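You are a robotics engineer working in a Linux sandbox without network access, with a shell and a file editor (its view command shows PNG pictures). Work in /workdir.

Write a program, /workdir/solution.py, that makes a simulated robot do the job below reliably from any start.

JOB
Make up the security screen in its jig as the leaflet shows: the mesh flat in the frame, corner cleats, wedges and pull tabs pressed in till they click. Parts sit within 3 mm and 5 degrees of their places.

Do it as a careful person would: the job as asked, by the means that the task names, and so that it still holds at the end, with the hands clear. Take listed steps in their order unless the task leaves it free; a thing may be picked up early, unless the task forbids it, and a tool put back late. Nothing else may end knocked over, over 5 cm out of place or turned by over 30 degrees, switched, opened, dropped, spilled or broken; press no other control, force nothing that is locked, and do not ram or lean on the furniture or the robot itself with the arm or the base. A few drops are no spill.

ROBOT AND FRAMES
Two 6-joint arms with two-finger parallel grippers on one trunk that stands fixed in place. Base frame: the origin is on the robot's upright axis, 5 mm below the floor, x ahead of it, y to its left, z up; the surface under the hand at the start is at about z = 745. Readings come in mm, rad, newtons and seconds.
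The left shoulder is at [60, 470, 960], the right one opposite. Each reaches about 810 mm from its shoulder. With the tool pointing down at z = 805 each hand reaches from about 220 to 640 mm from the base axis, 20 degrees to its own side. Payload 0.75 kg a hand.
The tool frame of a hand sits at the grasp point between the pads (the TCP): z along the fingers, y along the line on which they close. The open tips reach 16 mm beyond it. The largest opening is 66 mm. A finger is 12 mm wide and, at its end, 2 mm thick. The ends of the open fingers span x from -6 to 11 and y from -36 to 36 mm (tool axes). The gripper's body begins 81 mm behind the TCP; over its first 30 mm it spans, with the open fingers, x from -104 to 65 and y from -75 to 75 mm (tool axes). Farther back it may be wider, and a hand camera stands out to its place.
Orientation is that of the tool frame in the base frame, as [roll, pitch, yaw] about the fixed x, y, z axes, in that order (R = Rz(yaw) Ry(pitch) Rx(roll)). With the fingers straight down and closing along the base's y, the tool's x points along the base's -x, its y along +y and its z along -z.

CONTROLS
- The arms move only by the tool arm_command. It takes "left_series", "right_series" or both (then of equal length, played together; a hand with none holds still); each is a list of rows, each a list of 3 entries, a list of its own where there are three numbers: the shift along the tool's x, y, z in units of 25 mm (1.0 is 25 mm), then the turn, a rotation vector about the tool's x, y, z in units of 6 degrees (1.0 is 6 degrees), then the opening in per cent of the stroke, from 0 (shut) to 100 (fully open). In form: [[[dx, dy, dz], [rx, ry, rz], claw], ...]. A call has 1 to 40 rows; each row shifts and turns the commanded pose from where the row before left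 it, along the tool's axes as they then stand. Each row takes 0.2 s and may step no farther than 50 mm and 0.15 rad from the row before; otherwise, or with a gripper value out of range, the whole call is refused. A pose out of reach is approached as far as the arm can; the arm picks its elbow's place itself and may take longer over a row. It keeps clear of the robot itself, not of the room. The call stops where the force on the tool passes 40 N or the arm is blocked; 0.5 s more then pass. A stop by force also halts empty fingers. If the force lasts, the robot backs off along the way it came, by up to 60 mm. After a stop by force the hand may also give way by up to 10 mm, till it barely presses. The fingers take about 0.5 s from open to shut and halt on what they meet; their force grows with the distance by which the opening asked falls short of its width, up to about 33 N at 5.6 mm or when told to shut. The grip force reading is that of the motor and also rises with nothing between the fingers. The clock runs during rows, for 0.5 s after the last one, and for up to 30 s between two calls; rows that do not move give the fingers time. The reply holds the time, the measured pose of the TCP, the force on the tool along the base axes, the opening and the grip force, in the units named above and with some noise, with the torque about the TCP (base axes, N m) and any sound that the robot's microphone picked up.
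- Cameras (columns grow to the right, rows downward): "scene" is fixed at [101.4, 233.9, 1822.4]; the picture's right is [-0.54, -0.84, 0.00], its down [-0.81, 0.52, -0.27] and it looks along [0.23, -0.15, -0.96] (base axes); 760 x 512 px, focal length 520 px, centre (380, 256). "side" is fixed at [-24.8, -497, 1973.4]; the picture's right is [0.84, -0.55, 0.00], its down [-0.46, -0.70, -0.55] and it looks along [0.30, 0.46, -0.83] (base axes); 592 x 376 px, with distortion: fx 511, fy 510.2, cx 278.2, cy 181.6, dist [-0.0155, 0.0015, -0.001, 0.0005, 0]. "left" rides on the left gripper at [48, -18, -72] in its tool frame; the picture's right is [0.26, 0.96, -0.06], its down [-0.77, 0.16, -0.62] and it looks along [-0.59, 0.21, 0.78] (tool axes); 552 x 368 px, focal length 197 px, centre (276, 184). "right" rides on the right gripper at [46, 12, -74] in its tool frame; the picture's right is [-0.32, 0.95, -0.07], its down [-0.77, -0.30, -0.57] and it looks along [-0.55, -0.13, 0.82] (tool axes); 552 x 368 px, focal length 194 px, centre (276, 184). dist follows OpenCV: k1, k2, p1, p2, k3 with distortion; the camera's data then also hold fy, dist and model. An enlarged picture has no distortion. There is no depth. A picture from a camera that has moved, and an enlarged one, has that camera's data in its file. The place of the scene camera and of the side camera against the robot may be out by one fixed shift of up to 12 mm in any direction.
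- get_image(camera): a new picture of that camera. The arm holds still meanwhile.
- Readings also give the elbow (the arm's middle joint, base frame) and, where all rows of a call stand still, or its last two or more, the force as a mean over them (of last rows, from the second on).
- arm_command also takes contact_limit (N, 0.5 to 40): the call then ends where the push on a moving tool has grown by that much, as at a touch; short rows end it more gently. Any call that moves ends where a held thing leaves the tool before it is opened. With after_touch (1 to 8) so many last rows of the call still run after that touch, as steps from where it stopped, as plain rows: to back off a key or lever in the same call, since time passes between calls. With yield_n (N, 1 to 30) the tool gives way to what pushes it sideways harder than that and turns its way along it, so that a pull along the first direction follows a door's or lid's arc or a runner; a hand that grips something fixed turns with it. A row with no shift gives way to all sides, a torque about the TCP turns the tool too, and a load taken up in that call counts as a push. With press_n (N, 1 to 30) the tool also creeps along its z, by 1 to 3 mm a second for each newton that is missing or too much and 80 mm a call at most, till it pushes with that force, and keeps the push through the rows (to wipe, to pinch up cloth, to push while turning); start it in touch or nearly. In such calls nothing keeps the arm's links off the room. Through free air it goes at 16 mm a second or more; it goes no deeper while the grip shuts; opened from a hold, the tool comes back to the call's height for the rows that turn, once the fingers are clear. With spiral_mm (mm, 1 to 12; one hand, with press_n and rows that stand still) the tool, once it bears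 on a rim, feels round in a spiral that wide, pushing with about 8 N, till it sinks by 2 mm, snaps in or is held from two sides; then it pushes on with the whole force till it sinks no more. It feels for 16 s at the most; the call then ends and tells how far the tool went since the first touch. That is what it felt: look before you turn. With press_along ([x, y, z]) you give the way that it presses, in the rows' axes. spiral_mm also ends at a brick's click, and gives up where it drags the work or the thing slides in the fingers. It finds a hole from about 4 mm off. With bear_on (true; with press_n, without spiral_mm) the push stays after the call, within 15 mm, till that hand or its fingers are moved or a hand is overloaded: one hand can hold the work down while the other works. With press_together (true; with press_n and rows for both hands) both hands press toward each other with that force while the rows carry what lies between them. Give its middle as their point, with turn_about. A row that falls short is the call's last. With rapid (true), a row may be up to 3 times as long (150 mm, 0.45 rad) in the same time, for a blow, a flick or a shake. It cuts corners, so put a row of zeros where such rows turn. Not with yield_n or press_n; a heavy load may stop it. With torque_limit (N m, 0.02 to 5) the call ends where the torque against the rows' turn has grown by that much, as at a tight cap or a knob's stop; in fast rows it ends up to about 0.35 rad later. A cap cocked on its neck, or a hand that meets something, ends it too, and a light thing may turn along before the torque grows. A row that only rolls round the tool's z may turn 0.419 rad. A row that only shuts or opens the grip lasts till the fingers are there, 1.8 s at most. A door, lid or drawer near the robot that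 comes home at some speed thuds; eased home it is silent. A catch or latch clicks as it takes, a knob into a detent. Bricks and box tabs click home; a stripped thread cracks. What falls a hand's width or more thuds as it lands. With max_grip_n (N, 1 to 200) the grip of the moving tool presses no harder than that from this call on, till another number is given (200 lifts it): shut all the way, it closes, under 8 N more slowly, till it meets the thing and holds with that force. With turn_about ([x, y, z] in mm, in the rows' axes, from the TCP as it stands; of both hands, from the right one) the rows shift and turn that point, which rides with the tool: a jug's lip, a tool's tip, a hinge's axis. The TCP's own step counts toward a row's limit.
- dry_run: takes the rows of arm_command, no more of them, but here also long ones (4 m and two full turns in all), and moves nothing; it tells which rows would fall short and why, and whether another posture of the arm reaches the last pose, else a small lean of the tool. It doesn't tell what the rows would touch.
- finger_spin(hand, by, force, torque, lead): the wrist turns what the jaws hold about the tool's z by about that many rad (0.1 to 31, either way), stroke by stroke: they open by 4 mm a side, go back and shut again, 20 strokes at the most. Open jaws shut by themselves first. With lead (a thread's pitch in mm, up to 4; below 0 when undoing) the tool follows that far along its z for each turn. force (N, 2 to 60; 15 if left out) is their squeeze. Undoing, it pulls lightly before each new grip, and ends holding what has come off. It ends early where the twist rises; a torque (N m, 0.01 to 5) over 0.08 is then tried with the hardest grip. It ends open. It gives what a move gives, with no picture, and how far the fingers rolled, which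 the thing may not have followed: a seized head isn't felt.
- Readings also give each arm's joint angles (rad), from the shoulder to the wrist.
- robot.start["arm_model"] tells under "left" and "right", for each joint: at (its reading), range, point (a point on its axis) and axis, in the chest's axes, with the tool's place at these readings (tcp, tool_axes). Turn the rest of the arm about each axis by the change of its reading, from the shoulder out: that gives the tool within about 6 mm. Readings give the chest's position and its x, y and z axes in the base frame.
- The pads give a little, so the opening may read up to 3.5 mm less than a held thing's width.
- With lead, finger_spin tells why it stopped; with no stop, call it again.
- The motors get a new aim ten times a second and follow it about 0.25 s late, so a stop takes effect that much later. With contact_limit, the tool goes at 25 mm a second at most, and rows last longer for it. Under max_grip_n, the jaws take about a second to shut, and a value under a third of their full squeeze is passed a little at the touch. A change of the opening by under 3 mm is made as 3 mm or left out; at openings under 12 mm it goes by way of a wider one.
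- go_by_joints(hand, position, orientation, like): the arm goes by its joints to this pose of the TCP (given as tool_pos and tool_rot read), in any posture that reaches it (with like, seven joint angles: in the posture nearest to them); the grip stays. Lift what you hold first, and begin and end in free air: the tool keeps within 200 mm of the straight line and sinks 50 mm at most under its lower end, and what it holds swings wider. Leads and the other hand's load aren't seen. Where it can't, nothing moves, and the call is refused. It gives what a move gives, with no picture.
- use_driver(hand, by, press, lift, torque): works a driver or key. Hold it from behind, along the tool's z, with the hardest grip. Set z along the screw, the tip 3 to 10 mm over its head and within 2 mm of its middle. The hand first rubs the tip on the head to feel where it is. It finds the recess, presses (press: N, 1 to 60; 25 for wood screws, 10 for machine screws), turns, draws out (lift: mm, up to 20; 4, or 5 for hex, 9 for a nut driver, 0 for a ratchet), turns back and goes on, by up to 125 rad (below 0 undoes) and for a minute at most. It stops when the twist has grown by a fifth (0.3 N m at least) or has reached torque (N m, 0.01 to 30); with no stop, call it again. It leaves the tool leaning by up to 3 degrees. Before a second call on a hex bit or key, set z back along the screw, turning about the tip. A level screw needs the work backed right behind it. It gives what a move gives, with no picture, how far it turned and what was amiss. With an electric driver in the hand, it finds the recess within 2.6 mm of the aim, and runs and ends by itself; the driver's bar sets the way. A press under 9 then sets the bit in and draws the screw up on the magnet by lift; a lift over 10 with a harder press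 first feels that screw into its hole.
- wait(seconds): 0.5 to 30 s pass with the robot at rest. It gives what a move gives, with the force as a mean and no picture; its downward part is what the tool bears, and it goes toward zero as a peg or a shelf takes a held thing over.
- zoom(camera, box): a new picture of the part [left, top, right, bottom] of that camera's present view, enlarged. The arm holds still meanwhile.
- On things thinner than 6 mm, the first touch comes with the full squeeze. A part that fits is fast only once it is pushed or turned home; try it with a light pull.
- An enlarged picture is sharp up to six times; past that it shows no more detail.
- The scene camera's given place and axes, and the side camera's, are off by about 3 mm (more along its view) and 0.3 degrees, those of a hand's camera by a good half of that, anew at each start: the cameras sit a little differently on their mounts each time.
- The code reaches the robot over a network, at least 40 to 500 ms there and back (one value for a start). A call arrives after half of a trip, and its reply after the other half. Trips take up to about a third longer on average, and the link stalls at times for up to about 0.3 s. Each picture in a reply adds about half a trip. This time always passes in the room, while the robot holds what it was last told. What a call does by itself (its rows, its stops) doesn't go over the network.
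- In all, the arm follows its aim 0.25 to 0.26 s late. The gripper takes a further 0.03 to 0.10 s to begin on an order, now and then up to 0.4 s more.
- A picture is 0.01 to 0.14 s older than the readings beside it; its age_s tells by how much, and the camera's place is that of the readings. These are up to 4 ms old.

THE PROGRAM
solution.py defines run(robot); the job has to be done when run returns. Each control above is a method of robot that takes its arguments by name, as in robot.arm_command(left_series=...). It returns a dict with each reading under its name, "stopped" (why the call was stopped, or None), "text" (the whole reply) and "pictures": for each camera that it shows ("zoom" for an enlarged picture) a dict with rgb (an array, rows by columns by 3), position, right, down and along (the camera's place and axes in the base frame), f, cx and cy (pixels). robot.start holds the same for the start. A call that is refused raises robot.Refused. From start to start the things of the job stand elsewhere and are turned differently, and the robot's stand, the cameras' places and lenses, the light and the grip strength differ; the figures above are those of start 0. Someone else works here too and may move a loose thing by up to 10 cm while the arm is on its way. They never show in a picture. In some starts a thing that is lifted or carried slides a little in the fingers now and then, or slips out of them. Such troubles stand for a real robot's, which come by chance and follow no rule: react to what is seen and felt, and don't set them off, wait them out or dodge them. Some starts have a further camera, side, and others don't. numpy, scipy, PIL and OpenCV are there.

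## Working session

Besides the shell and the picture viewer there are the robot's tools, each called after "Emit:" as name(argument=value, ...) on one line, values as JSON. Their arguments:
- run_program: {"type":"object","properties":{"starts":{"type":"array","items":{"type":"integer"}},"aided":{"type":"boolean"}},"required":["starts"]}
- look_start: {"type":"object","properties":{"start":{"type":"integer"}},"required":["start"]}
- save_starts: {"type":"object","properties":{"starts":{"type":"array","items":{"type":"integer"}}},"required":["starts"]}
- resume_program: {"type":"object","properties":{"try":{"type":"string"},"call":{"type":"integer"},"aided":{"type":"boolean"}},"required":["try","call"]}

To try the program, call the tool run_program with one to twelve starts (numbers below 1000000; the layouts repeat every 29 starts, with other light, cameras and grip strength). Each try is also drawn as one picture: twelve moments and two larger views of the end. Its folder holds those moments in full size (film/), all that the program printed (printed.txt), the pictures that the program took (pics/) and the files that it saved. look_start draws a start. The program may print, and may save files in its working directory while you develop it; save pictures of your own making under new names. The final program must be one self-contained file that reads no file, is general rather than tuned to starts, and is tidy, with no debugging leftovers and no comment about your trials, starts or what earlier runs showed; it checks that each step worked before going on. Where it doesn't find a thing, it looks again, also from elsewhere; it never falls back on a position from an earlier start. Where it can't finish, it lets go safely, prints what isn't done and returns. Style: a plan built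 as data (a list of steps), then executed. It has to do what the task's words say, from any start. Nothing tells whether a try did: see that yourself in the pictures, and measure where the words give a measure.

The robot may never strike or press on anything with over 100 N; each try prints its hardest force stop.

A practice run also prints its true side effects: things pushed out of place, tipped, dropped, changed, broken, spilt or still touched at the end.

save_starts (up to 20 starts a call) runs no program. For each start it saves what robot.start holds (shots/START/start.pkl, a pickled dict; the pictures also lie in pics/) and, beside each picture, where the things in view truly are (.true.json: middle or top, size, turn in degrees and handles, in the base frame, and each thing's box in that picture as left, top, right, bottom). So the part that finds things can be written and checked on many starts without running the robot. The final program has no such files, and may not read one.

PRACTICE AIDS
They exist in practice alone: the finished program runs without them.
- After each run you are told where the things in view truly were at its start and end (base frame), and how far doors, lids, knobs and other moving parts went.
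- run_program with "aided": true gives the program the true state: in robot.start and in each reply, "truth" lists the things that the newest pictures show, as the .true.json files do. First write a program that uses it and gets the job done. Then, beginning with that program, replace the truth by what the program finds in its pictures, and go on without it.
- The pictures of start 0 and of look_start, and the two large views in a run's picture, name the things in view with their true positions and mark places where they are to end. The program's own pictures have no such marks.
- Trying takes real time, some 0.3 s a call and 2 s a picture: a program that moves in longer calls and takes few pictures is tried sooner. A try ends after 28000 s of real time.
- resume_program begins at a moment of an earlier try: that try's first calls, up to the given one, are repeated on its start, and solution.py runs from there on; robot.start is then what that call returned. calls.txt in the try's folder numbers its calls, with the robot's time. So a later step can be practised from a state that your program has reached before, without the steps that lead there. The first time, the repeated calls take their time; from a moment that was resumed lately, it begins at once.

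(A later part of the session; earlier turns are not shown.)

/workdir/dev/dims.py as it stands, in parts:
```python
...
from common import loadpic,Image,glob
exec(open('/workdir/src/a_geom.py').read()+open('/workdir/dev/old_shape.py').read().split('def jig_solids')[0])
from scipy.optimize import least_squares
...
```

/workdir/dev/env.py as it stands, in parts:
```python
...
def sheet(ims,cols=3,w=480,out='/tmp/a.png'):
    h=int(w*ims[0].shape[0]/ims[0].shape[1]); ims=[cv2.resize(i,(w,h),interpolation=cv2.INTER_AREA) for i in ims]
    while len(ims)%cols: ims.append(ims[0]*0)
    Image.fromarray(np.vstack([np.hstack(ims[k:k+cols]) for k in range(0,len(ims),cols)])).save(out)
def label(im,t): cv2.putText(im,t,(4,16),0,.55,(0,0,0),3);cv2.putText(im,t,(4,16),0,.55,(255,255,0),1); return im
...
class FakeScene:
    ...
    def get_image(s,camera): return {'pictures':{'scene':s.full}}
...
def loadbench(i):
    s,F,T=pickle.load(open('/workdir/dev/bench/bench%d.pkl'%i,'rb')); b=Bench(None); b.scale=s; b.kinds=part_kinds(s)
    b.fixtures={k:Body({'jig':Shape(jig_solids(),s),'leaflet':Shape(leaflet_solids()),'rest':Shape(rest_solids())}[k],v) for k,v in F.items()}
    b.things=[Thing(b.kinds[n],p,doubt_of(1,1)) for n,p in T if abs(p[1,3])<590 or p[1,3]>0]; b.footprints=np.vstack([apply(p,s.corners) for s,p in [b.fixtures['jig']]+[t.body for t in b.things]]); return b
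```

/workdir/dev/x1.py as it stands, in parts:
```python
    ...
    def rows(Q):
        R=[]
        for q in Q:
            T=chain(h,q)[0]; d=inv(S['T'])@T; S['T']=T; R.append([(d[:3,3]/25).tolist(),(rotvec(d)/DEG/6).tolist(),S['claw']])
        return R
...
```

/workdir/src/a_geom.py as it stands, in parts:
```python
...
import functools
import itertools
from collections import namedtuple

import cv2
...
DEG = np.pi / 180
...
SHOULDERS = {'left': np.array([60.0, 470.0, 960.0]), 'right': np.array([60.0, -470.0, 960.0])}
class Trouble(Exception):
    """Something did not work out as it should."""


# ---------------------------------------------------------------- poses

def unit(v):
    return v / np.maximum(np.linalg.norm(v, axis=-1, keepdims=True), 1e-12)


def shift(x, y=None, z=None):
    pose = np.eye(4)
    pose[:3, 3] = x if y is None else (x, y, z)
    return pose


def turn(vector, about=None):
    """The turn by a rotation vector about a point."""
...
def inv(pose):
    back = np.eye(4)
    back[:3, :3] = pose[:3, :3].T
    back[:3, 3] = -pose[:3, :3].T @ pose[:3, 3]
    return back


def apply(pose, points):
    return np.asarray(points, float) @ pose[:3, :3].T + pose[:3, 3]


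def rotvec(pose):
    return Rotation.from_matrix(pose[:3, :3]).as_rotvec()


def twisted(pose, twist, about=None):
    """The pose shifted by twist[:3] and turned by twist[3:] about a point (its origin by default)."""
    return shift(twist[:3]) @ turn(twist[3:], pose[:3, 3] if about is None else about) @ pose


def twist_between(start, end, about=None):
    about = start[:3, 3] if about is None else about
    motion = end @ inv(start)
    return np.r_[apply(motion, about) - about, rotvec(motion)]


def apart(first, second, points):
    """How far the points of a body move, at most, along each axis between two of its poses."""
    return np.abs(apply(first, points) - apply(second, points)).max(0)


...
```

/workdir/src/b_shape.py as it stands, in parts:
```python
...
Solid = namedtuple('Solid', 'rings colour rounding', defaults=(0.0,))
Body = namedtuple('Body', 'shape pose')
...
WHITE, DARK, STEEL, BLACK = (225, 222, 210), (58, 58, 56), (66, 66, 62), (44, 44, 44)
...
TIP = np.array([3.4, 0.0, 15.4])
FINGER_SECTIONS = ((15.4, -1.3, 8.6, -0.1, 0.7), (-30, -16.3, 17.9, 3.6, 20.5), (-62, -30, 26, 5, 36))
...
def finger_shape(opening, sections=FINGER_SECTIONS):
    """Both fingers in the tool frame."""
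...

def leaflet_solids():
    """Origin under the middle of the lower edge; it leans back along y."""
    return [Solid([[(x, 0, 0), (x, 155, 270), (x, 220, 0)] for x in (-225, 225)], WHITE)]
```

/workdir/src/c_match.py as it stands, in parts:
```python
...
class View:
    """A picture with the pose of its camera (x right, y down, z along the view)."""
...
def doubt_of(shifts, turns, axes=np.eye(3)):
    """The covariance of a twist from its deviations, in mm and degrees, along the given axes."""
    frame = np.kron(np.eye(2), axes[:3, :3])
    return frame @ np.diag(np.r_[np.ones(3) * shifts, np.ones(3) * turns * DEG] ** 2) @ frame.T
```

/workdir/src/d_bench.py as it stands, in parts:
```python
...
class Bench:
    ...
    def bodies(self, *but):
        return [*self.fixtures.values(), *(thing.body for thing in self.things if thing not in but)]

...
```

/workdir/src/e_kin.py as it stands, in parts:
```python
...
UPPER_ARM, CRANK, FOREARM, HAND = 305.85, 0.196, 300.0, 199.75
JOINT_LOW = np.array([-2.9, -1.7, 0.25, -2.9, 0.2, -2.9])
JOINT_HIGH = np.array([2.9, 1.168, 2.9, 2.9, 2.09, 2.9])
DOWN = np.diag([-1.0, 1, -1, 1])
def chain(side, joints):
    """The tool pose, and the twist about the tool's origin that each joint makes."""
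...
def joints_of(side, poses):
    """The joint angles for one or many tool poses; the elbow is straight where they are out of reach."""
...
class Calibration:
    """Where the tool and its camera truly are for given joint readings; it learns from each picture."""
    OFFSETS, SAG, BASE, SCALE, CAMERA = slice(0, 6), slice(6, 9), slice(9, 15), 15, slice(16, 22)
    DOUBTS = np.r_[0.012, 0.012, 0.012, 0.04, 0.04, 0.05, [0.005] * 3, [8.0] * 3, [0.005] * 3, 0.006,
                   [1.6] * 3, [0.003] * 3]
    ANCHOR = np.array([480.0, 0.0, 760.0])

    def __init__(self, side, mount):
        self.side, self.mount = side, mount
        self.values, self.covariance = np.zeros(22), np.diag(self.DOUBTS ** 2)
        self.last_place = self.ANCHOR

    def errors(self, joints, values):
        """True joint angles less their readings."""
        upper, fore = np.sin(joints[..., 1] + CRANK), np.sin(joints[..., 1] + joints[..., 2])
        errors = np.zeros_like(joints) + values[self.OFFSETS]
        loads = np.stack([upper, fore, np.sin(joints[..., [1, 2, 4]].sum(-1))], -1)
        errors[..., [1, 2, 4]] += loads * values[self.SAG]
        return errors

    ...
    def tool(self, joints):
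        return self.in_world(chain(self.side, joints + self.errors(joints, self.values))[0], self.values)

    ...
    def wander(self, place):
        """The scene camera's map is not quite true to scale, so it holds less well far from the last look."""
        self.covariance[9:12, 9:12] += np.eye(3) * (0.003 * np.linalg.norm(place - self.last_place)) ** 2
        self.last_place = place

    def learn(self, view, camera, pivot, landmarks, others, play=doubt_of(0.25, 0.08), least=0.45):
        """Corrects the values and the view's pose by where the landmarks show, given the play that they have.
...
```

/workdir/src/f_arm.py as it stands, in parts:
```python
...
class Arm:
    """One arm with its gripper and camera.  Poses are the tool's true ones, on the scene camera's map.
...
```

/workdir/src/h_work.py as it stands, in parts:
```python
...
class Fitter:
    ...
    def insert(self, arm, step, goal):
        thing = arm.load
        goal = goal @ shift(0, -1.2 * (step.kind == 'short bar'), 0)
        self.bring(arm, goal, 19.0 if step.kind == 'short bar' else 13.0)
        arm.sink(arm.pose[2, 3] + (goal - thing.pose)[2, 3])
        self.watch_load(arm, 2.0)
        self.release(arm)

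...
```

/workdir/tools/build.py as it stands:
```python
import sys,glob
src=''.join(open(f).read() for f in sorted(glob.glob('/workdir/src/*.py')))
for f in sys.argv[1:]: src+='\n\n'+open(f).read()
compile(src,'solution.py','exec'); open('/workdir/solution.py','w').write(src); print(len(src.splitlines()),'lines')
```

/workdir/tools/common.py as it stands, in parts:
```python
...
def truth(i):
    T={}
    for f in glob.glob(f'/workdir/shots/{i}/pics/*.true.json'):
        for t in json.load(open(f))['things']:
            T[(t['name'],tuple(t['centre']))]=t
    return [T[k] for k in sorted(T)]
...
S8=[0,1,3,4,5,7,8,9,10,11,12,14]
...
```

```bash
cd /workdir && cat tools/common.py | sed -n 1,25p; cat > /tmp/far.py <<'E'
import json,glob,numpy as np
S={'L':np.array([60,470]),'R':np.array([60,-470])}
t=json.load(open(sorted(glob.glob('/workdir/shots/0/pics/*scene.true.json'))[0])); print(json.dumps(t)[:700])
E
python3 /tmp/far.py; python3 - <<'E'
import pickle
t=pickle.load(open('/workdir/dev/truth5.pkl','rb')); print(type(t)); 
for x in t[:30]: print({k:v for k,v in x.items() if k not in ('box','boxes')})
E
```

```text
import pickle,json,glob,os
import numpy as np, cv2
from PIL import Image
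def loadpic(path):
    p=json.load(open(path.replace('.png','.json')))
    for k in ('position','right','down','along'): p[k]=np.array(p[k],float)
    p['rgb']=np.array(Image.open(path).convert('RGB'))
    return p
def truth(i):
    T={}
    for f in glob.glob(f'/workdir/shots/{i}/pics/*.true.json'):
        for t in json.load(open(f))['things']:
            T[(t['name'],tuple(t['centre']))]=t
    return [T[k] for k in sorted(T)]
def proj(p,X):
    d=np.asarray(X,float)-p['position']
    z=d@p['along']
    return np.stack([p['cx']+p['f']*(d@p['right'])/z,p['cy']+p['f']*(d@p['down'])/z],-1)
def topview(p,z,x0,x1,y0,y1,res):
    xs=np.arange(x1,x0,-res);ys=np.arange(y1,y0,-res)
    X,Y=np.meshgrid(xs,ys,indexing='ij')
    uv=proj(p,np.stack([X,Y,np.full_like(X,z,dtype=float)],-1)).astype(np.float32)-0.5
    return cv2.remap(p['rgb'],uv[...,0],uv[...,1],cv2.INTER_LINEAR)
S8=[0,1,3,4,5,7,8,9,10,11,12,14]
def log8(i): return pickle.load(open(f'/workdir/runs/008_start{i}/log.pkl','rb'))
{"time_s": 0.0, "things": [{"name": "long frame bar", "centre": [675.0, 393.0, 752.0], "size": [240.0, 36.0, 14.0], "yaw": 54.0, "tilt": 0, "foot_top_z": [745.0, 759.0], "box": [122, 209, 231, 230]}, {"name": "short frame bar", "centre": [364.0, 419.0, 752.0], "size": [179.0, 36.0, 14.0], "yaw": -74.0, "tilt": 0, "foot_top_z": [745.0, 759.0], "box": [206, 318, 270, 386]}, {"name": "long frame bar", "centre": [510.0, 473.0, 752.0], "size": [240.0, 36.0, 14.0], "yaw": -66.0, "tilt": 0, "foot_top_z": [745.0, 759.0], "box": [148, 259, 219, 348]}, {"name": "short frame bar", "centre": [299.0, 354.0, 752.0], "size": [179.0, 36.0, 14.0], "yaw": -75.0, "tilt": 0, "foot_top_z": [745.0, 759.0], "box":
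<class 'list'>
{'name': 'corner cleat', 'centre': [331.0, -192.0, 746.0], 'size': [47.0, 47.0, 15.0], 'yaw': 88.0, 'tilt': 0, 'foot_top_z': [739.0, 754.0]}
{'name': 'corner cleat', 'centre': [343.0, -47.0, 746.0], 'size': [47.0, 47.0, 15.0], 'yaw': -60.0, 'tilt': 0, 'foot_top_z': [739.0, 754.0]}
{'name': 'corner cleat', 'centre': [388.0, 247.0, 746.0], 'size': [47.0, 47.0, 15.0], 'yaw': -97.0, 'tilt': 0, 'foot_top_z': [739.0, 754.0]}
{'name': 'corner cleat', 'centre': [428.0, 47.0, 746.0], 'size': [47.0, 47.0, 15.0], 'yaw': -55.0, 'tilt': 0, 'foot_top_z': [739.0, 754.0]}
{'name': 'long frame bar', 'centre': [448.0, 195.0, 746.0], 'size': [235.0, 35.0, 14.0], 'yaw': -101.0, 'tilt': 0, 'foot_top_z': [739.0, 752.0]}
{'name': 'long frame bar', 'centre': [505.0, 220.0, 746.0], 'size': [235.0, 35.0, 14.0], 'yaw': 79.0, 'tilt': 0, 'foot_top_z': [739.0, 752.0]}
{'name': 'long mesh wedge', 'centre': [367.0, -442.0, 755.0], 'size': [203.0, 16.0, 15.0], 'yaw': -103.0, 'tilt': 0, 'foot_top_z': [748.0, 762.0]}
{'name': 'long mesh wedge', 'centre': [407.0, -451.0, 755.0], 'size': [203.0, 16.0, 15.0], 'yaw': -103.0, 'tilt': 0, 'foot_top_z': [748.0, 762.0]}
{'name': 'pull tab', 'centre': [359.0, 115.0, 745.0], 'size': [31.0, 13.0, 28.0], 'yaw': 73.0, 'tilt': 90, 'foot_top_z': [739.0, 752.0]}
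{'name': 'pull tab', 'centre': [379.0, 413.0, 745.0], 'size': [31.0, 13.0, 28.0], 'yaw': 39.0, 'tilt': 90, 'foot_top_z': [739.0, 752.0]}
{'name': 'short frame bar', 'centre': [573.0, 142.0, 746.0], 'size': [176.0, 35.0, 14.0], 'yaw': 93.0, 'tilt': 0, 'foot_top_z': [739.0, 752.0]}
{'name': 'short frame bar', 'centre': [634.0, 198.0, 746.0], 'size': [176.0, 35.0, 14.0], 'yaw': -77.0, 'tilt': 0, 'foot_top_z': [739.0, 752.0]}
{'name': 'short mesh wedge', 'centre': [298.0, -298.0, 746.0], 'size': [112.0, 16.0, 15.0], 'yaw': -127.0, 'tilt': 0, 'foot_top_z': [739.0, 753.0]}
{'name': 'short mesh wedge', 'centre': [408.0, -305.0, 746.0], 'size': [112.0, 16.0, 15.0], 'yaw': 176.0, 'tilt': 0, 'foot_top_z': [739.0, 753.0]}
{'name': 'steel mesh sheet', 'centre': [586.0, -474.0, 766.0], 'size': [176.0, 117.0, 2.0], 'yaw': 70.0, 'tilt': 0, 'foot_top_z': [765.0, 767.0]}
{'name': 'wedge board', 'centre': [347.0, -438.0, 747.0], 'size': [138.0, 153.0, 16.0], 'yaw': -103.0, 'tilt': 0, 'foot_top_z': [739.0, 754.0]}
{'name': 'leaflet', 'centre': [791.0, -145.0, 870.0], 'size': [414.0, 190.0, 262.0], 'yaw': -108.0, 'tilt': 0, 'foot_top_z': [739.0, 1000.0]}
```

```bash
cd /workdir && cat >> dev/env.py <<'E'
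def topmap(b,extra=(),k=0.36):
    im=np.full((int(760*k),int(1400*k),3),235,'u1'); P=lambda p:np.c_[(700-p[:,1])*k,(900-p[:,0])*k].round().astype('i4')
    for s in SHOULDERS.values():
        for r in (590,700): cv2.circle(im,tuple(int(v) for v in P(s[None])[0]),int(r*k),(150,150,255),1,cv2.LINE_AA)
    for shape,pose in sorted([*b.bodies(),*extra],key=lambda o:o.pose[2,3]):
        cv2.fillConvexPoly(im,cv2.convexHull(P(apply(pose,shape.corners))),[int(c*.85) for c in shape.colours[0]],cv2.LINE_AA)
    return im
E
cat > /tmp/m.py <<'E'
exec(open('/workdir/dev/env.py').read())
sheet([label(topmap(loadbench(i)),str(i)) for i in S8],3,504)
for i in range(15):
    T=truth(i); print(i,[(t['centre'],t['yaw'],t['size']) for t in T if 'sheet' in t['name']],[(t['name'],t['size'],t['yaw']) for t in T if 'rest' in t['name']])
E
python3 /tmp/m.py
```

```text
0 [([523.0, -199.0, 772.0], -80.0, [180.0, 120.0, 2.0])] []
1 [([599.0, -198.0, 770.0], -120.0, [170.0, 113.0, 2.0])] []
2 [([626.0, -219.0, 758.0], 119.0, [184.0, 123.0, 2.0])] []
3 [([532.0, -178.0, 775.0], -65.0, [172.0, 114.0, 2.0])] [('mesh rest', [99.0, 55.0, 25.0], -82.0)]
4 [([614.0, -211.0, 764.0], -116.0, [176.0, 117.0, 2.0])] []
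5 [([586.0, -474.0, 766.0], 70.0, [176.0, 117.0, 2.0])] []
6 [([601.0, -210.0, 770.0], 113.0, [194.0, 129.0, 2.0])] []
7 [([599.0, -322.0, 769.0], -89.0, [193.0, 128.0, 2.0])] []
8 [([670.0, -276.0, 763.0], 71.0, [190.0, 126.0, 2.0])] []
9 [([558.0, -196.0, 761.0], -78.0, [194.0, 129.0, 2.0])] []
10 [([579.0, -419.0, 772.0], 116.0, [177.0, 118.0, 2.0])] []
11 [([583.0, -217.0, 764.0], 78.0, [184.0, 123.0, 2.0])] []
12 [([596.0, -310.0, 764.0], 107.0, [188.0, 125.0, 2.0])] []
13 [([601.0, -312.0, 768.0], -70.0, [186.0, 123.0, 2.0])] []
14 [([508.0, -443.0, 763.0], 91.0, [189.0, 126.0, 2.0])] []
```

View /tmp/a.png

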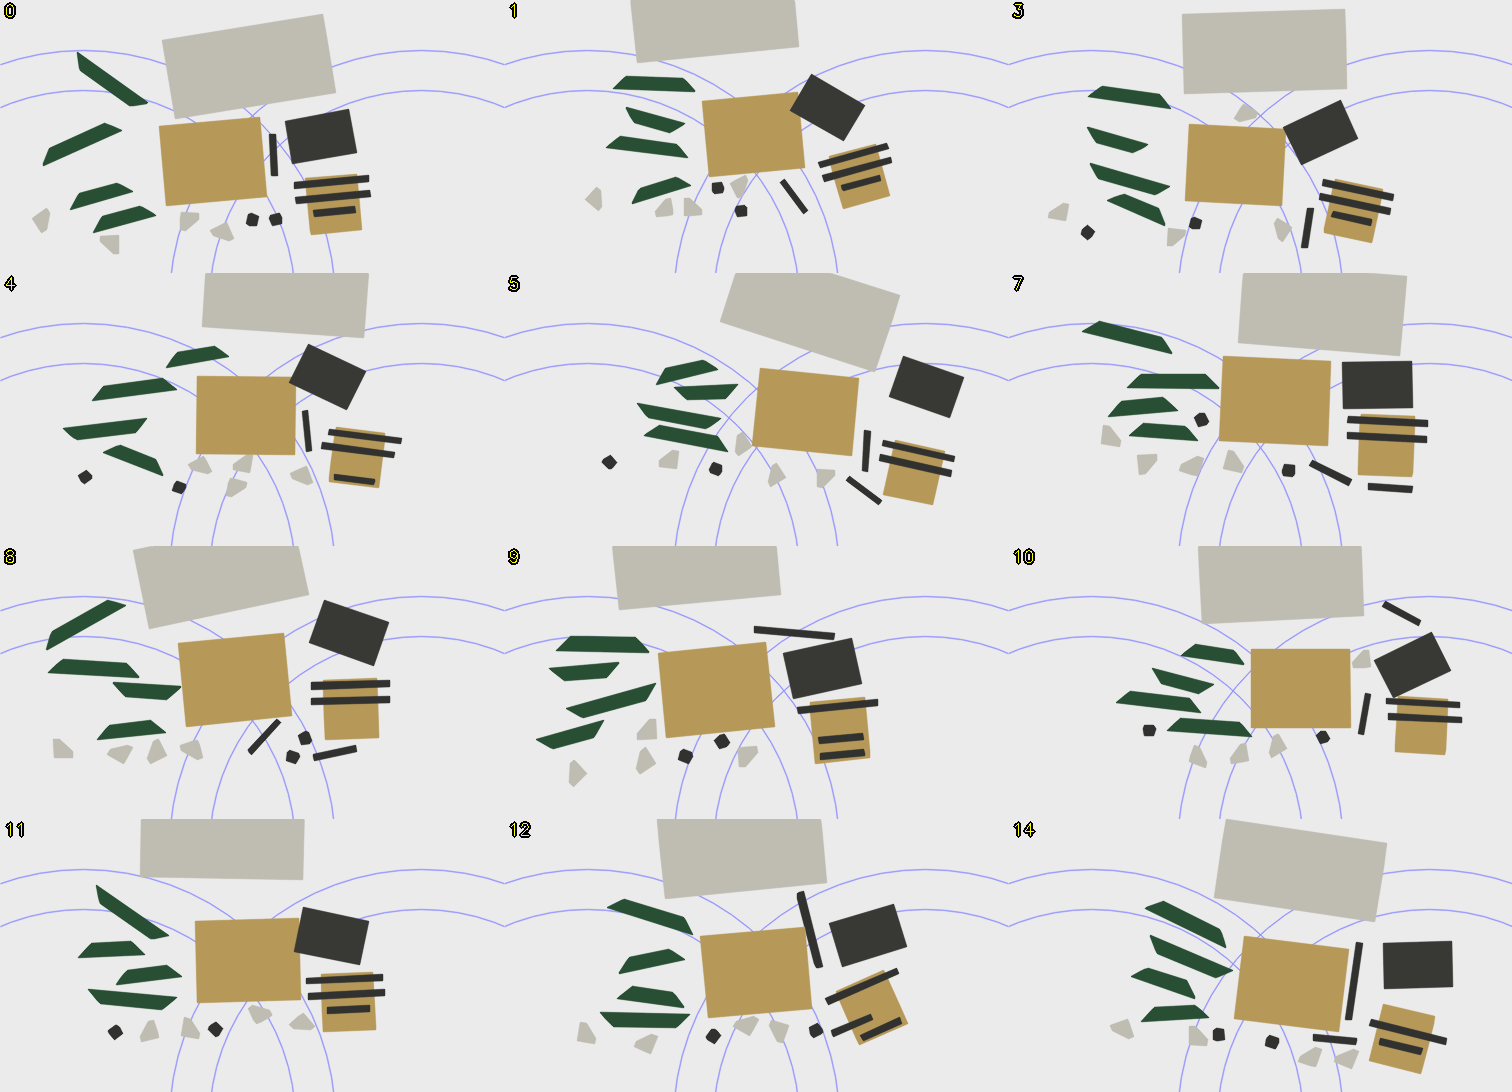

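```bash
cd /workdir && cat > dev/x4.py <<'E'
def run(robot):
    print([np.round(j['range'],2).tolist() for j in robot.start['arm_model']['left']['joints']] if 'joints' in robot.start['arm_model']['left'] else robot.start['arm_model']['left'])
    a=Arm(robot,'left'); seen=set()
    for az in (-25,):
      for lean in (0,20):
        for r in (150,185,220,255):
            out=[]
            for yaw in (0,60,-60,120,-120,160):
                P=shift(60,470,760)@turn(az*DEG*Z)@shift(r,0,0)@turn(lean*DEG*Y)@turn(yaw*DEG*Z)@DOWN
                q=joints_of('left',P); rows=[]; aim=a.aim
                for j in np.linspace(a.joints,q,7)[1:]:
                    n=chain('left',j)[0]; row=inv(aim)@n; aim=n
                    rows.append([(row[:3,3]/25).tolist(),(rotvec(row)/(6*DEG)).tolist(),50])
                t=robot.dry_run(left_series=rows)['text']
                key=''.join(c for c in t if not c.isdigit())[:60]
                if key not in seen: seen.add(key); print('   ',t[:500])
                out.append('ok' if 'short' not in t.split('\n')[0] else 'NO')
            print(az,lean,r,round(q[2],2),out)
E
python3 tools/build.py dev/x4.py
```

```text
1411 lines
```

Emit:
run_program(starts=[0], aided=true)

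```text
start 0: the program ran to its end; ended at 7 s after 48 calls; force stops 0; side effects: none; picture: runs/015_start0/film.png
truly, at the start (base frame, mm): long frame bar middle [675.0, 393.0, 752.0], turned 54.0 degrees; short frame bar middle [364.0, 419.0, 752.0], turned -74.0 degrees; long frame bar middle [510.0, 473.0, 752.0], turned -66.0 degrees; short frame bar middle [299.0, 354.0, 752.0], turned -75.0 degrees; steel mesh sheet middle [523.0, -199.0, 772.0], turned -80.0 degrees; corner cleat middle [291.0, 573.0, 753.0], turned 123.0 degrees; long mesh wedge middle [398.0, -228.0, 761.0], turned -85.0 degrees; corner cleat middle [224.0, 391.0, 753.0], turned 1.0 degrees; short mesh wedge middle [314.0, -235.0, 761.0], turned 95.0 degrees; pull tab middle [292.0, -8.0, 752.0], turned -11.0 degrees; corner cleat middle [287.0, 169.0, 753.0], turned 87.0 degrees; long mesh wedge middle [356.0, -231.0, 761.0], turned -85.0 degrees; corner cleat middle [252.0, 77.0, 753.0], turned 25.0 degrees; short mesh wedge middle [473.0, -66.0, 752.0], turned 3.0 degrees; pull tab middle [294.0, -72.0, 752.0], turned -77.0 degrees; wedge board middle [335.0, -233.0, 753.0], turned -85.0 degrees
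truly, at the end (base frame, mm): long frame bar middle [675.0, 393.0, 752.0], turned 54.0 degrees; short frame bar middle [364.0, 419.0, 752.0], turned -74.0 degrees; long frame bar middle [510.0, 473.0, 752.0], turned -66.0 degrees; short frame bar middle [299.0, 354.0, 752.0], turned -75.0 degrees; steel mesh sheet middle [523.0, -199.0, 772.0], turned -80.0 degrees; corner cleat middle [291.0, 573.0, 753.0], turned 123.0 degrees; long mesh wedge middle [398.0, -228.0, 761.0], turned -85.0 degrees; corner cleat middle [224.0, 391.0, 753.0], turned 1.0 degrees; short mesh wedge middle [314.0, -235.0, 761.0], turned 95.0 degrees; pull tab middle [292.0, -8.0, 752.0], turned -11.0 degrees; corner cleat middle [287.0, 169.0, 753.0], turned 87.0 degrees; long mesh wedge middle [356.0, -231.0, 761.0], turned -85.0 degrees; corner cleat middle [252.0, 77.0, 753.0], turned 25.0 degrees; short mesh wedge middle [473.0, -66.0, 752.0], turned 3.0 degrees; pull tab middle [294.0, -72.0, 752.0], turned -77.0 degrees; wedge board middle [335.0, -233.0, 753.0], turned -85.0 degrees
{'at': [0.17506, 0.08203, 0.0, 1.41389, 0.00017, 1.66627, 0.17523], 'range': [[-3.05433, 3.05433], [-1.81514, 1.22173], [0.0, 0.0], [0.03491, 3.10669], [-3.05433, 3.05433], [-1.8326, 2.19911], [-3.05433, 3.05433]], 'point': [[60.0, 470.0, -48.1], [60.0, 470.0, 0.0], [60.0, 470.0, 0.0], [142.6, 455.4, 294.1], [339.0, 420.6, 309.1], [437.2, 403.3, 316.6], [435.1, 403.6, 211.8]], 'axis': [[0.0, 0.0, -1.0], [0.1742, 0.9847, 0.0], [0.0, 0.0, 0.0], [0.1742, 0.9847, 0.0], [-0.9819, 0.1737, -0.0748], [0.1742, 0.9847, -0.0002], [0.0203, -0.0034, 0.9998]], 'slides': [False, False, False, False, False, False, False], 'tcp': [433.2, 403.9, 116.9], 'tool_axes': [[-0.9998, -0.0009, 0.0195], [-0.0008, 1.0, 0.0034], [-0.0195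, 0.0034, -0.9998]]}
    left hand would fall short: row 6 (row 6: the arm would meet the robot's body; short by 29.0 mm and 0.035 rad; no clear posture reaches the last pose from here)
-25 0 150 2.84 ['NO', 'NO', 'NO', 'NO', 'NO', 'NO']
    every row is in reach
-25 0 185 2.72 ['ok', 'ok', 'NO', 'NO', 'ok', 'NO']
-25 0 220 2.59 ['ok', 'ok', 'ok', 'ok', 'ok', 'ok']
-25 0 255 2.47 ['ok', 'ok', 'ok', 'ok', 'ok', 'ok']
-25 20 150 2.6 ['NO', 'NO', 'NO', 'NO', 'NO', 'NO']
-25 20 185 2.47 ['ok', 'ok', 'ok', 'ok', 'ok', 'ok']
-25 20 220 2.34 ['ok', 'ok', 'ok', 'ok', 'ok', 'ok']
-25 20 255 2.21 ['ok', 'ok', 'ok', 'ok', 'ok', 'ok']
```

```bash
cd /workdir && python3 - <<'E'
import pickle,glob,re,numpy as np
seen={}
for f in sorted(glob.glob('runs/01[0-4]*/log.pkl')):
    L=pickle.load(open(f,'rb')); lag=[]
    for l in L:
        if l[0]=='move' and 'lag' in l[1]: lag.append([int(x) for x in re.findall(r'-?\d+',l[1].split('lag')[1])])
        if l[0]=='call' and isinstance(l[4],dict):
            for t in l[4]['text'].split('\n'):
                if not t.startswith(('left_','right_','chest','time')): seen.setdefault(re.sub(r'[-\d.]+','#',t)[:50],t[:200])
    if lag: print(f,np.min(lag,0),np.max(lag,0))
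for t in list(seen.values())[:25]: print(t)
E
python3 tools/show.py 014_start1 128 140 ncv | cut -c1-200; python3 - <<'E'
import sys; sys.path.insert(0,'/workdir/tools')
from common import *
print([t for t in truth(3) if 'mesh ' in t['name'] and 'wedge' not in t['name']])
print(sorted({t['name'] for i in range(15) for t in truth(i)}))
for i in range(15): print(i,[(t['name'],t['centre'][:2],t['size']) for t in truth(i) if not any(w in t['name'] for w in ('bar','wedge','cleat','tab','sheet','leaflet'))])
E
```

```text
runs/013_start0/log.pkl [  3 -14 -19 -15  -7  -9] [ 8 -3  3  8  6 12]
runs/014_start1/log.pkl [  2 -23 -51 -14 -19  -9] [13  7 20  9 18 16]
left joints allow a turn about the tool's z of: [2.967, -3.142]
right joints allow a turn about the tool's z of: [3.142, -2.967]
taken
2.77 times; it has an f, cx and cy of its own
stopped in row 4 (left hand): the held thing left the tool; the commanded pose is now the measured one
heard: snap
stops so far: 1, the hardest at 43 N
stopped in row 2 (left hand): the force on the tool passed its limit at 43 N (the readings are from after the stop); the commanded pose is now the measured one
128 arrive.arrive.follow l 33 243.4 [379.7, 261.4, 801.4] F [0.1, -2.1, 2.6] w 45.4
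128 arrive [ 2.6 -0.8  3.4 -0.3 -0.4  0.2] lag [ 2 -3  3  5 -7  1]
130 arrive.arrive.follow l 4 245.7 [378.3, 260.0, 775.7] F [1.4, -1.1, 2.2] w 45.4
130 arrive [ 1.2 -1.9  0.7 -0.4 -0.3 -0. ] lag [ 4 -5  3  9  0 -2]
131 arrive.arrive.follow l 4 247.3 [378.8, 261.5, 775.6] F [1.4, -1.0, 2.8] w 45.4
131 arrive [ 1.6 -0.4  0.5 -0.  -0.2  0.1] lag [ 3 -6  6  5 -2  2]
132 arrive.arrive.follow l 4 248.9 [376.5, 262.0, 775.0] F [0.6, -3.1, 2.9] w 45.4
132 arrive [-0.7  0.1 -0.1 -0.  -0.1  0. ] lag [ 4 -3  0  5  2  3]
134 glide.glide.follow l 3 250.9 [375.0, 263.1, 757.8] F [-0.6, -0.5, 2.9] w 45.4
134 glide [ -0.   -0.  -16.4] err [-1.5  0.9 -0.6  0.4  0.3 -0.1]
135 fit.pick.grip l 2 252.3 [375.3, 263.4, 757.7] F [-1.4, 1.1, 1.8] w 33.2
136 arm_command stopped in row 4 (left hand): the held thing left the tool; the commanded pose is now the measured one ['stopped in row 4 (left hand): the held thing left the tool; the commanded pose 
136 glide.glide.follow l 4 254.6 [375.8, 264.8, 794.3] F [-0.2, -0.2, -0.4] w 0.0
136 glide [ 0.  0. 35.] err [-0.1  0.4  1.3  0.1  0.2 -0.4]
139 arrive.arrive.follow l 24 261.9 [353.8, 139.6, 782.1] F [0.5, -2.1, 2.2] w 0.0
139 arrive [-0.1  0.5 -1.5  0.4  0.2 -0.2] lag [  4 -10   7   2  -6   2]
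[{'name': 'mesh rest', 'centre': [537.0, -177.0, 762.0], 'size': [99.0, 55.0, 25.0], 'yaw': -82.0, 'tilt': 0, 'foot_top_z': [749.0, 774.0], 'box': [0, 95, 31, 132]}, {'name': 'steel mesh sheet', 'centre': [532.0, -178.0, 775.0], 'size': [172.0, 114.0, 2.0], 'yaw': -65.0, 'tilt': 0, 'foot_top_z': [774.0, 776.0], 'box': [0, 74, 49, 145]}]
['corner cleat', 'long frame bar', 'long mesh wedge', 'mesh rest', 'pull tab', 'short frame bar', 'short mesh wedge', 'steel mesh sheet', 'wedge board']
0 []
1 []
2 []
3 [('mesh rest', [537.0, -177.0], [99.0, 55.0, 25.0])]
4 []
5 []
6 []
7 []
8 []
9 []
10 []
11 []
12 []
13 []
14 []
```

```bash
cd /workdir && cp -r src /tmp/src_v1 && python3 - <<'E'
import re
def sub(f,a,b,n=1):
    s=open(f).read(); assert s.count(a)>=1,(f,a); open(f,'w').write(s.replace(a,b) if n==0 else s.replace(a,b,n))
sub('src/a_geom.py','import itertools\n','import itertools\nimport re\n')
sub('src/b_shape.py','''def leaflet_solids():''','''def column_solids():
    """The room that an arm keeps free round its own foot; origin at the shoulder."""
    angles = np.arange(8) * np.pi / 4
    return [Solid([[(97 * np.cos(a), 97 * np.sin(a), z) for a in angles] for z in (-220, 40)], BLACK)]


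def leaflet_solids():''')
f='src/e_kin.py'
sub(f,'JOINT_HIGH = np.array([2.9, 1.168, 2.9,','JOINT_HIGH = np.array([2.9, 1.168, 2.64,')
sub(f,'''slice(0, 6), slice(6, 9), slice(9, 15), 15, slice(16, 22)
    DOUBTS = np.r_[0.012, 0.012, 0.012, 0.04, 0.04, 0.05, [0.005] * 3, [8.0] * 3, [0.005] * 3, 0.006,
                   [1.6] * 3, [0.003] * 3]''','''slice(0, 6), slice(6, 10), slice(10, 16), 16, slice(17, 23)
    DOUBTS = np.r_[0.012, 0.012, 0.012, 0.04, 0.04, 0.05, 0.005, 0.005, 0.012, 0.005,
                   [8.0] * 3, [0.005] * 3, 0.006, [1.6] * 3, [0.003] * 3]''')
sub(f,'np.zeros(22), np.diag','np.zeros_like(self.DOUBTS), np.diag')
sub(f,'''        upper, fore = np.sin(joints[..., 1] + CRANK), np.sin(joints[..., 1] + joints[..., 2])
        errors = np.zeros_like(joints) + values[self.OFFSETS]
        loads = np.stack([upper, fore, np.sin(joints[..., [1, 2, 4]].sum(-1))], -1)
        errors[..., [1, 2, 4]] += loads * values[self.SAG]
''','''        _, shoulder, elbow, roll, pitch, _ = np.moveaxis(joints, -1, 0)
        fore = np.sin(shoulder + elbow)
        loads = (np.sin(shoulder + CRANK), fore, -fore * np.sin(roll) * np.sin(pitch),
                 fore * np.cos(roll) * np.cos(pitch) + np.cos(shoulder + elbow) * np.sin(pitch))
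        errors = np.zeros_like(joints) + values[self.OFFSETS]
        errors[..., 1:5] += np.stack(loads, -1) * values[self.SAG]
''')
sub(f,'self.covariance[9:12, 9:12] += np.eye(3) * (0.003 * np.linalg.norm(place - self.last_place)) ** 2','self.covariance[self.BASE, self.BASE] += doubt_of(0.003 * np.linalg.norm(place - self.last_place), 0)')
E
cat > src/f_arm.py <<'E'
# ---------------------------------------------------------------- moving an arm

def stride(first, second):
    """The length of a step between two tool poses; a turn counts like the arc of a 330 mm lever."""
    twist = twist_between(first, second)
    return max(np.linalg.norm(twist[:3]), 330 * np.linalg.norm(twist[3:]))


class Arm:
    """One arm with its gripper and camera.  Poses are the tool's true ones, on the scene camera's map.

    Friction makes each joint trail its command by a lag that depends on the way it last moved; the lags are
    learnt as the arm goes and added to the commands.  The joints are springs, so a force is a further offset.
    """
    STROKE = 65.9
    FAST, BRISK, SLOW = 36.0, 15.0, 5.0
    HOOK = np.array([14, 26, 24, 24, 24, 26]) / 1000
    LAG_LIMIT = np.array([25, 55, 55, 60, 45, 35]) / 1000
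    STIFFNESS = np.array([100, 260, 200, 25, 100, 18]) * 1000.0

    def __init__(self, robot, side):
        self.robot, self.side = robot, side
        self.joints = self.width = None
        self.clicks = self.knocks = 0
        self.note(robot.start)
        self.aim, self.opening, self.adrift = chain(side, self.joints)[0], self.STROKE, True
        self.calibration = Calibration(side, inv(self.aim) @ View(robot.start['pictures'][side]).told)
        self.lags = np.array([[-5, -30, -13, -2, -3, -5], [5, -5, -2, 2, 3, 5]]) / 1000
        self.ways = np.zeros(6)
        self.load = self.load_in_tool = self.load_width = None

    def note(self, reply):
        """Takes in the readings; gives the reason if the robot stopped."""
        pose = shift(reply[f'{self.side}_tool_pos'])
        pose[:3, :3] = Rotation.from_euler('xyz', reply[f'{self.side}_tool_rot']).as_matrix()
        self.joints, self.width = joints_of(self.side, pose), reply[f'{self.side}_grip_width']
        self.clicks += bool(re.search('heard.*(snap|click)', reply['text']))
        return reply['stopped']

    @property
    def pose(self):
        return self.calibration.tool(self.joints)

    @property
    def tip(self):
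        return apply(self.pose, TIP)

    @property
    def fingers(self):
        return Body(finger_shape(round(2 * self.width) / 2), self.pose)

    def joints_for(self, pose):
        return np.clip(self.calibration.joints(pose), JOINT_LOW, JOINT_HIGH)

    def give(self, force):
        """The offsets of the joints' commands that make the fingertips push with this force."""
        pose, rates = chain(self.side, self.joints)
        return rates.T @ np.r_[force, np.cross(pose[:3, :3] @ TIP, force)] / self.STIFFNESS

    def lose_aim(self):
        self.aim, self.adrift = chain(self.side, self.joints + self.lags.mean(0))[0], True

    def anchor(self):
        """Restates the commanded pose, which a stop leaves unknown.  The tool has to be in free air."""
        if self.adrift:
            self.lose_aim()
            angles, posture = Rotation.from_matrix(self.aim[:3, :3]).as_euler('xyz'), np.insert(self.joints, 2, 0)
            with contextlib.suppress(self.robot.Refused):
                self.adrift = bool(self.note(self.robot.go_by_joints(
                    hand=self.side, position=self.aim[:3, 3].tolist(), orientation=angles.tolist(), like=posture.tolist())))

    def send(self, aims, touching=False):
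        """Commands these poses in turn; tells whether all went through.  Only an intended touch may stop them."""
        rows, claw = [], float(np.clip(100 * self.opening / self.STROKE, 0, 100))
        for aim in aims:
            count = int(stride(self.aim, aim) / 48) + 1
            for step in [twist_between(self.aim, aim) / count] * count:
                row, self.aim = inv(self.aim) @ twisted(self.aim, step), twisted(self.aim, step)
                rows.append([(row[:3, 3] / 25).tolist(), (rotvec(row) / (6 * DEG)).tolist(), claw])
        for first in range(0, len(rows), 40):
            stop = self.note(self.robot.arm_command(**{f'{self.side}_series': rows[first:first + 40]})) or ''
            if stop:
                self.lose_aim()
            if self.load and ('left the tool' in stop or self.width < self.load_width - 4):
                thing, self.load = self.load, None
                raise Lost(thing, 'slipped out of the fingers')
            if stop and not touching:
                self.knocks += 1
                raise Trouble(f'the {self.side} arm was {stop.split(";")[0]}')
            if stop:
                return False
        return True

    def follow(self, *legs, force=np.zeros(3), touching=False):
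        """Goes straight in joint space along legs of (joints, mm a row)."""
        start, aims, give = self.joints, [], self.give(force)
        for end, pace in legs:
            poses = [chain(self.side, joints)[0] for joints in np.linspace(start, end, 5)]
            count = max(1, round(4 * max(map(stride, poses, poses[1:])) / pace))
            for joints in np.linspace(start, end, count + 1)[1:]:
                self.ways = np.clip(self.ways + (end - start) / count / 0.0015, -1, 1)
                lag = self.lags.mean(0) + self.ways * (self.lags[1] - self.lags[0]) / 2
                aims.append(chain(self.side, joints + lag + give)[0])
            start = end
        return self.send(aims, touching)

    def arrive(self, pose, legs=()):
        """Comes down on the pose through free air with every joint on the move, and learns the lags from it."""
        goal = self.joints_for(pose)
        back = self.joints_for(shift(14 * Z) @ pose) - goal
        rising = (back < 0.004).astype(int)
        hook = goal + (1 - 2 * rising) * np.maximum(np.abs(back), self.HOOK)
        self.follow(*legs, (hook, self.BRISK), (hook, self.BRISK), (goal, 9.0))
        miss = goal - self.joints
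        if np.abs(miss).max() > 0.08:
            self.lose_aim()
            self.knocks += 1
            raise Trouble(f'the {self.side} arm did not get where it was sent')
        self.lags += np.clip(miss, -0.015, 0.015) * np.where(rising == [[0], [1]], 0.6, 0.2)
        self.lags = np.clip(self.lags, -self.LAG_LIMIT, self.LAG_LIMIT)

    def settle(self, pose, points, tolerance):
        """Repeats the arrival until these points of the tool frame lie within the tolerance, which widens."""
        for attempt in range(10):
            if (apart(self.pose, pose, points) < np.multiply(tolerance, 1.14 ** attempt)).all():
                return
            self.arrive(pose)
        raise Trouble(f'the {self.side} arm does not come to rest where it should')

    def glide(self, step, pace=SLOW):
        """Shifts the tool in a straight line; it may touch things on the way."""
        count = int(np.linalg.norm(step) / 25) + 1
        legs = [(self.joints_for(shift(step * (k + 1) / count) @ self.pose), pace) for k in range(count)]
        return self.follow(*legs, touching=True)

    def sink(self, depth):
        """Lowers the fingertips by this much, or till they bear lightly on something."""
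        height = self.tip[2] - depth
        going = self.glide(-depth * Z)
        for _ in range(2):
            if going and self.tip[2] > height + 1.0:
                going = self.send([shift(max(height - self.tip[2], -2.5) * Z) @ self.aim], touching=True)

    def press(self, most):
        """Bears down ever harder, up to about this force or till something clicks, and lets off again."""
        start, give, clicks, tip = joints_of(self.side, self.aim), self.give(-Z), self.clicks, self.tip
        for force in np.linspace(0, most, int(np.ceil(most / 6)) + 1)[1:]:
            if not self.send([chain(self.side, start + (force - less) * give)[0] for less in (2.5, 0)], touching=True):
                return self.clicks > clicks
            if self.clicks > clicks or np.linalg.norm(self.tip - tip) > 9:
                break
        self.send([chain(self.side, start + share * force * give)[0] for share in (0.6, 0.3, 0)], touching=True)
        return self.clicks > clicks

    def drag(self, pose, load):
        """Takes the tool to the pose with the fingertips bearing on something, pulling as much as friction asks."""
        goal, pull = apply(pose, TIP), np.zeros(3)
        way = unit((goal - self.tip) * (1, 1, 0))
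        for _ in range(10 + int(np.linalg.norm(goal - self.tip) / 8)):
            tip, left = self.tip, twist_between(self.pose, pose, self.tip) * (1, 1, 0, 1, 1, 1)
            step = left * min(1, 15 / max(np.linalg.norm(left[:3]), 1))
            joints = self.joints_for(twisted(self.pose, step, tip))
            if not self.follow((joints, self.SLOW), force=pull - load * Z, touching=True):
                return
            short = (tip + step[:3] - self.tip) * (1, 1, 0)
            pull += unit(short) * min(0.5 + 0.2 * np.linalg.norm(short), 1.5)
            if (goal - self.tip) @ way < 0.4 or np.linalg.norm(pull) > 1.3 * load or abs(goal - self.tip)[2] > 9:
                break
        self.follow((self.joints, self.SLOW), force=-load * Z, touching=True)

    def grip(self, opening):
        self.opening = opening
        self.send([self.aim] * 2)

    def picture(self):
        view = View(self.robot.get_image(camera=self.side)['pictures'][self.side])
        self.joints = joints_of(self.side, view.told @ inv(self.calibration.mount))
        view.pose = self.camera(self.calibration.values)
        self.calibration.wander(self.pose[:3, 3])
        return view

    def camera(self, values):
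        return self.calibration.camera(self.joints, values)

    def learn_fingers(self, view):
        """Finds the camera's place on the gripper from how it sees the fingers."""
        tips, roots = (Body(finger_shape(self.width, FINGER_SECTIONS[k:k + 2]), np.eye(4)) for k in (0, 1))
        self.calibration.learn(view, self.calibration.camera_in_tool, TIP, [tips], [roots], doubt_of(0.5, 0.2))


E
python3 - <<'E'
s=open('/workdir/src/a_geom.py').read()
s=s.replace('''    """Something did not work out as it should."""
''','''    """Something did not work out as it should."""


class Lost(Trouble):
    """It is no longer known where a thing is."""

    def __init__(self, thing, how):
        super().__init__(f'the {thing.kind.name} {how}')
        self.thing = thing
''')
open('/workdir/src/a_geom.py','w').write(s)
import pickle
s=pickle.load(open('/workdir/shots/0/start.pkl','rb')); print([k for k in s if not k.startswith(('left','right'))])
E
```

```text
['stopped', 'text', 'time', 'chest position', 'chest axes', 'pictures', 'arm_model']
```

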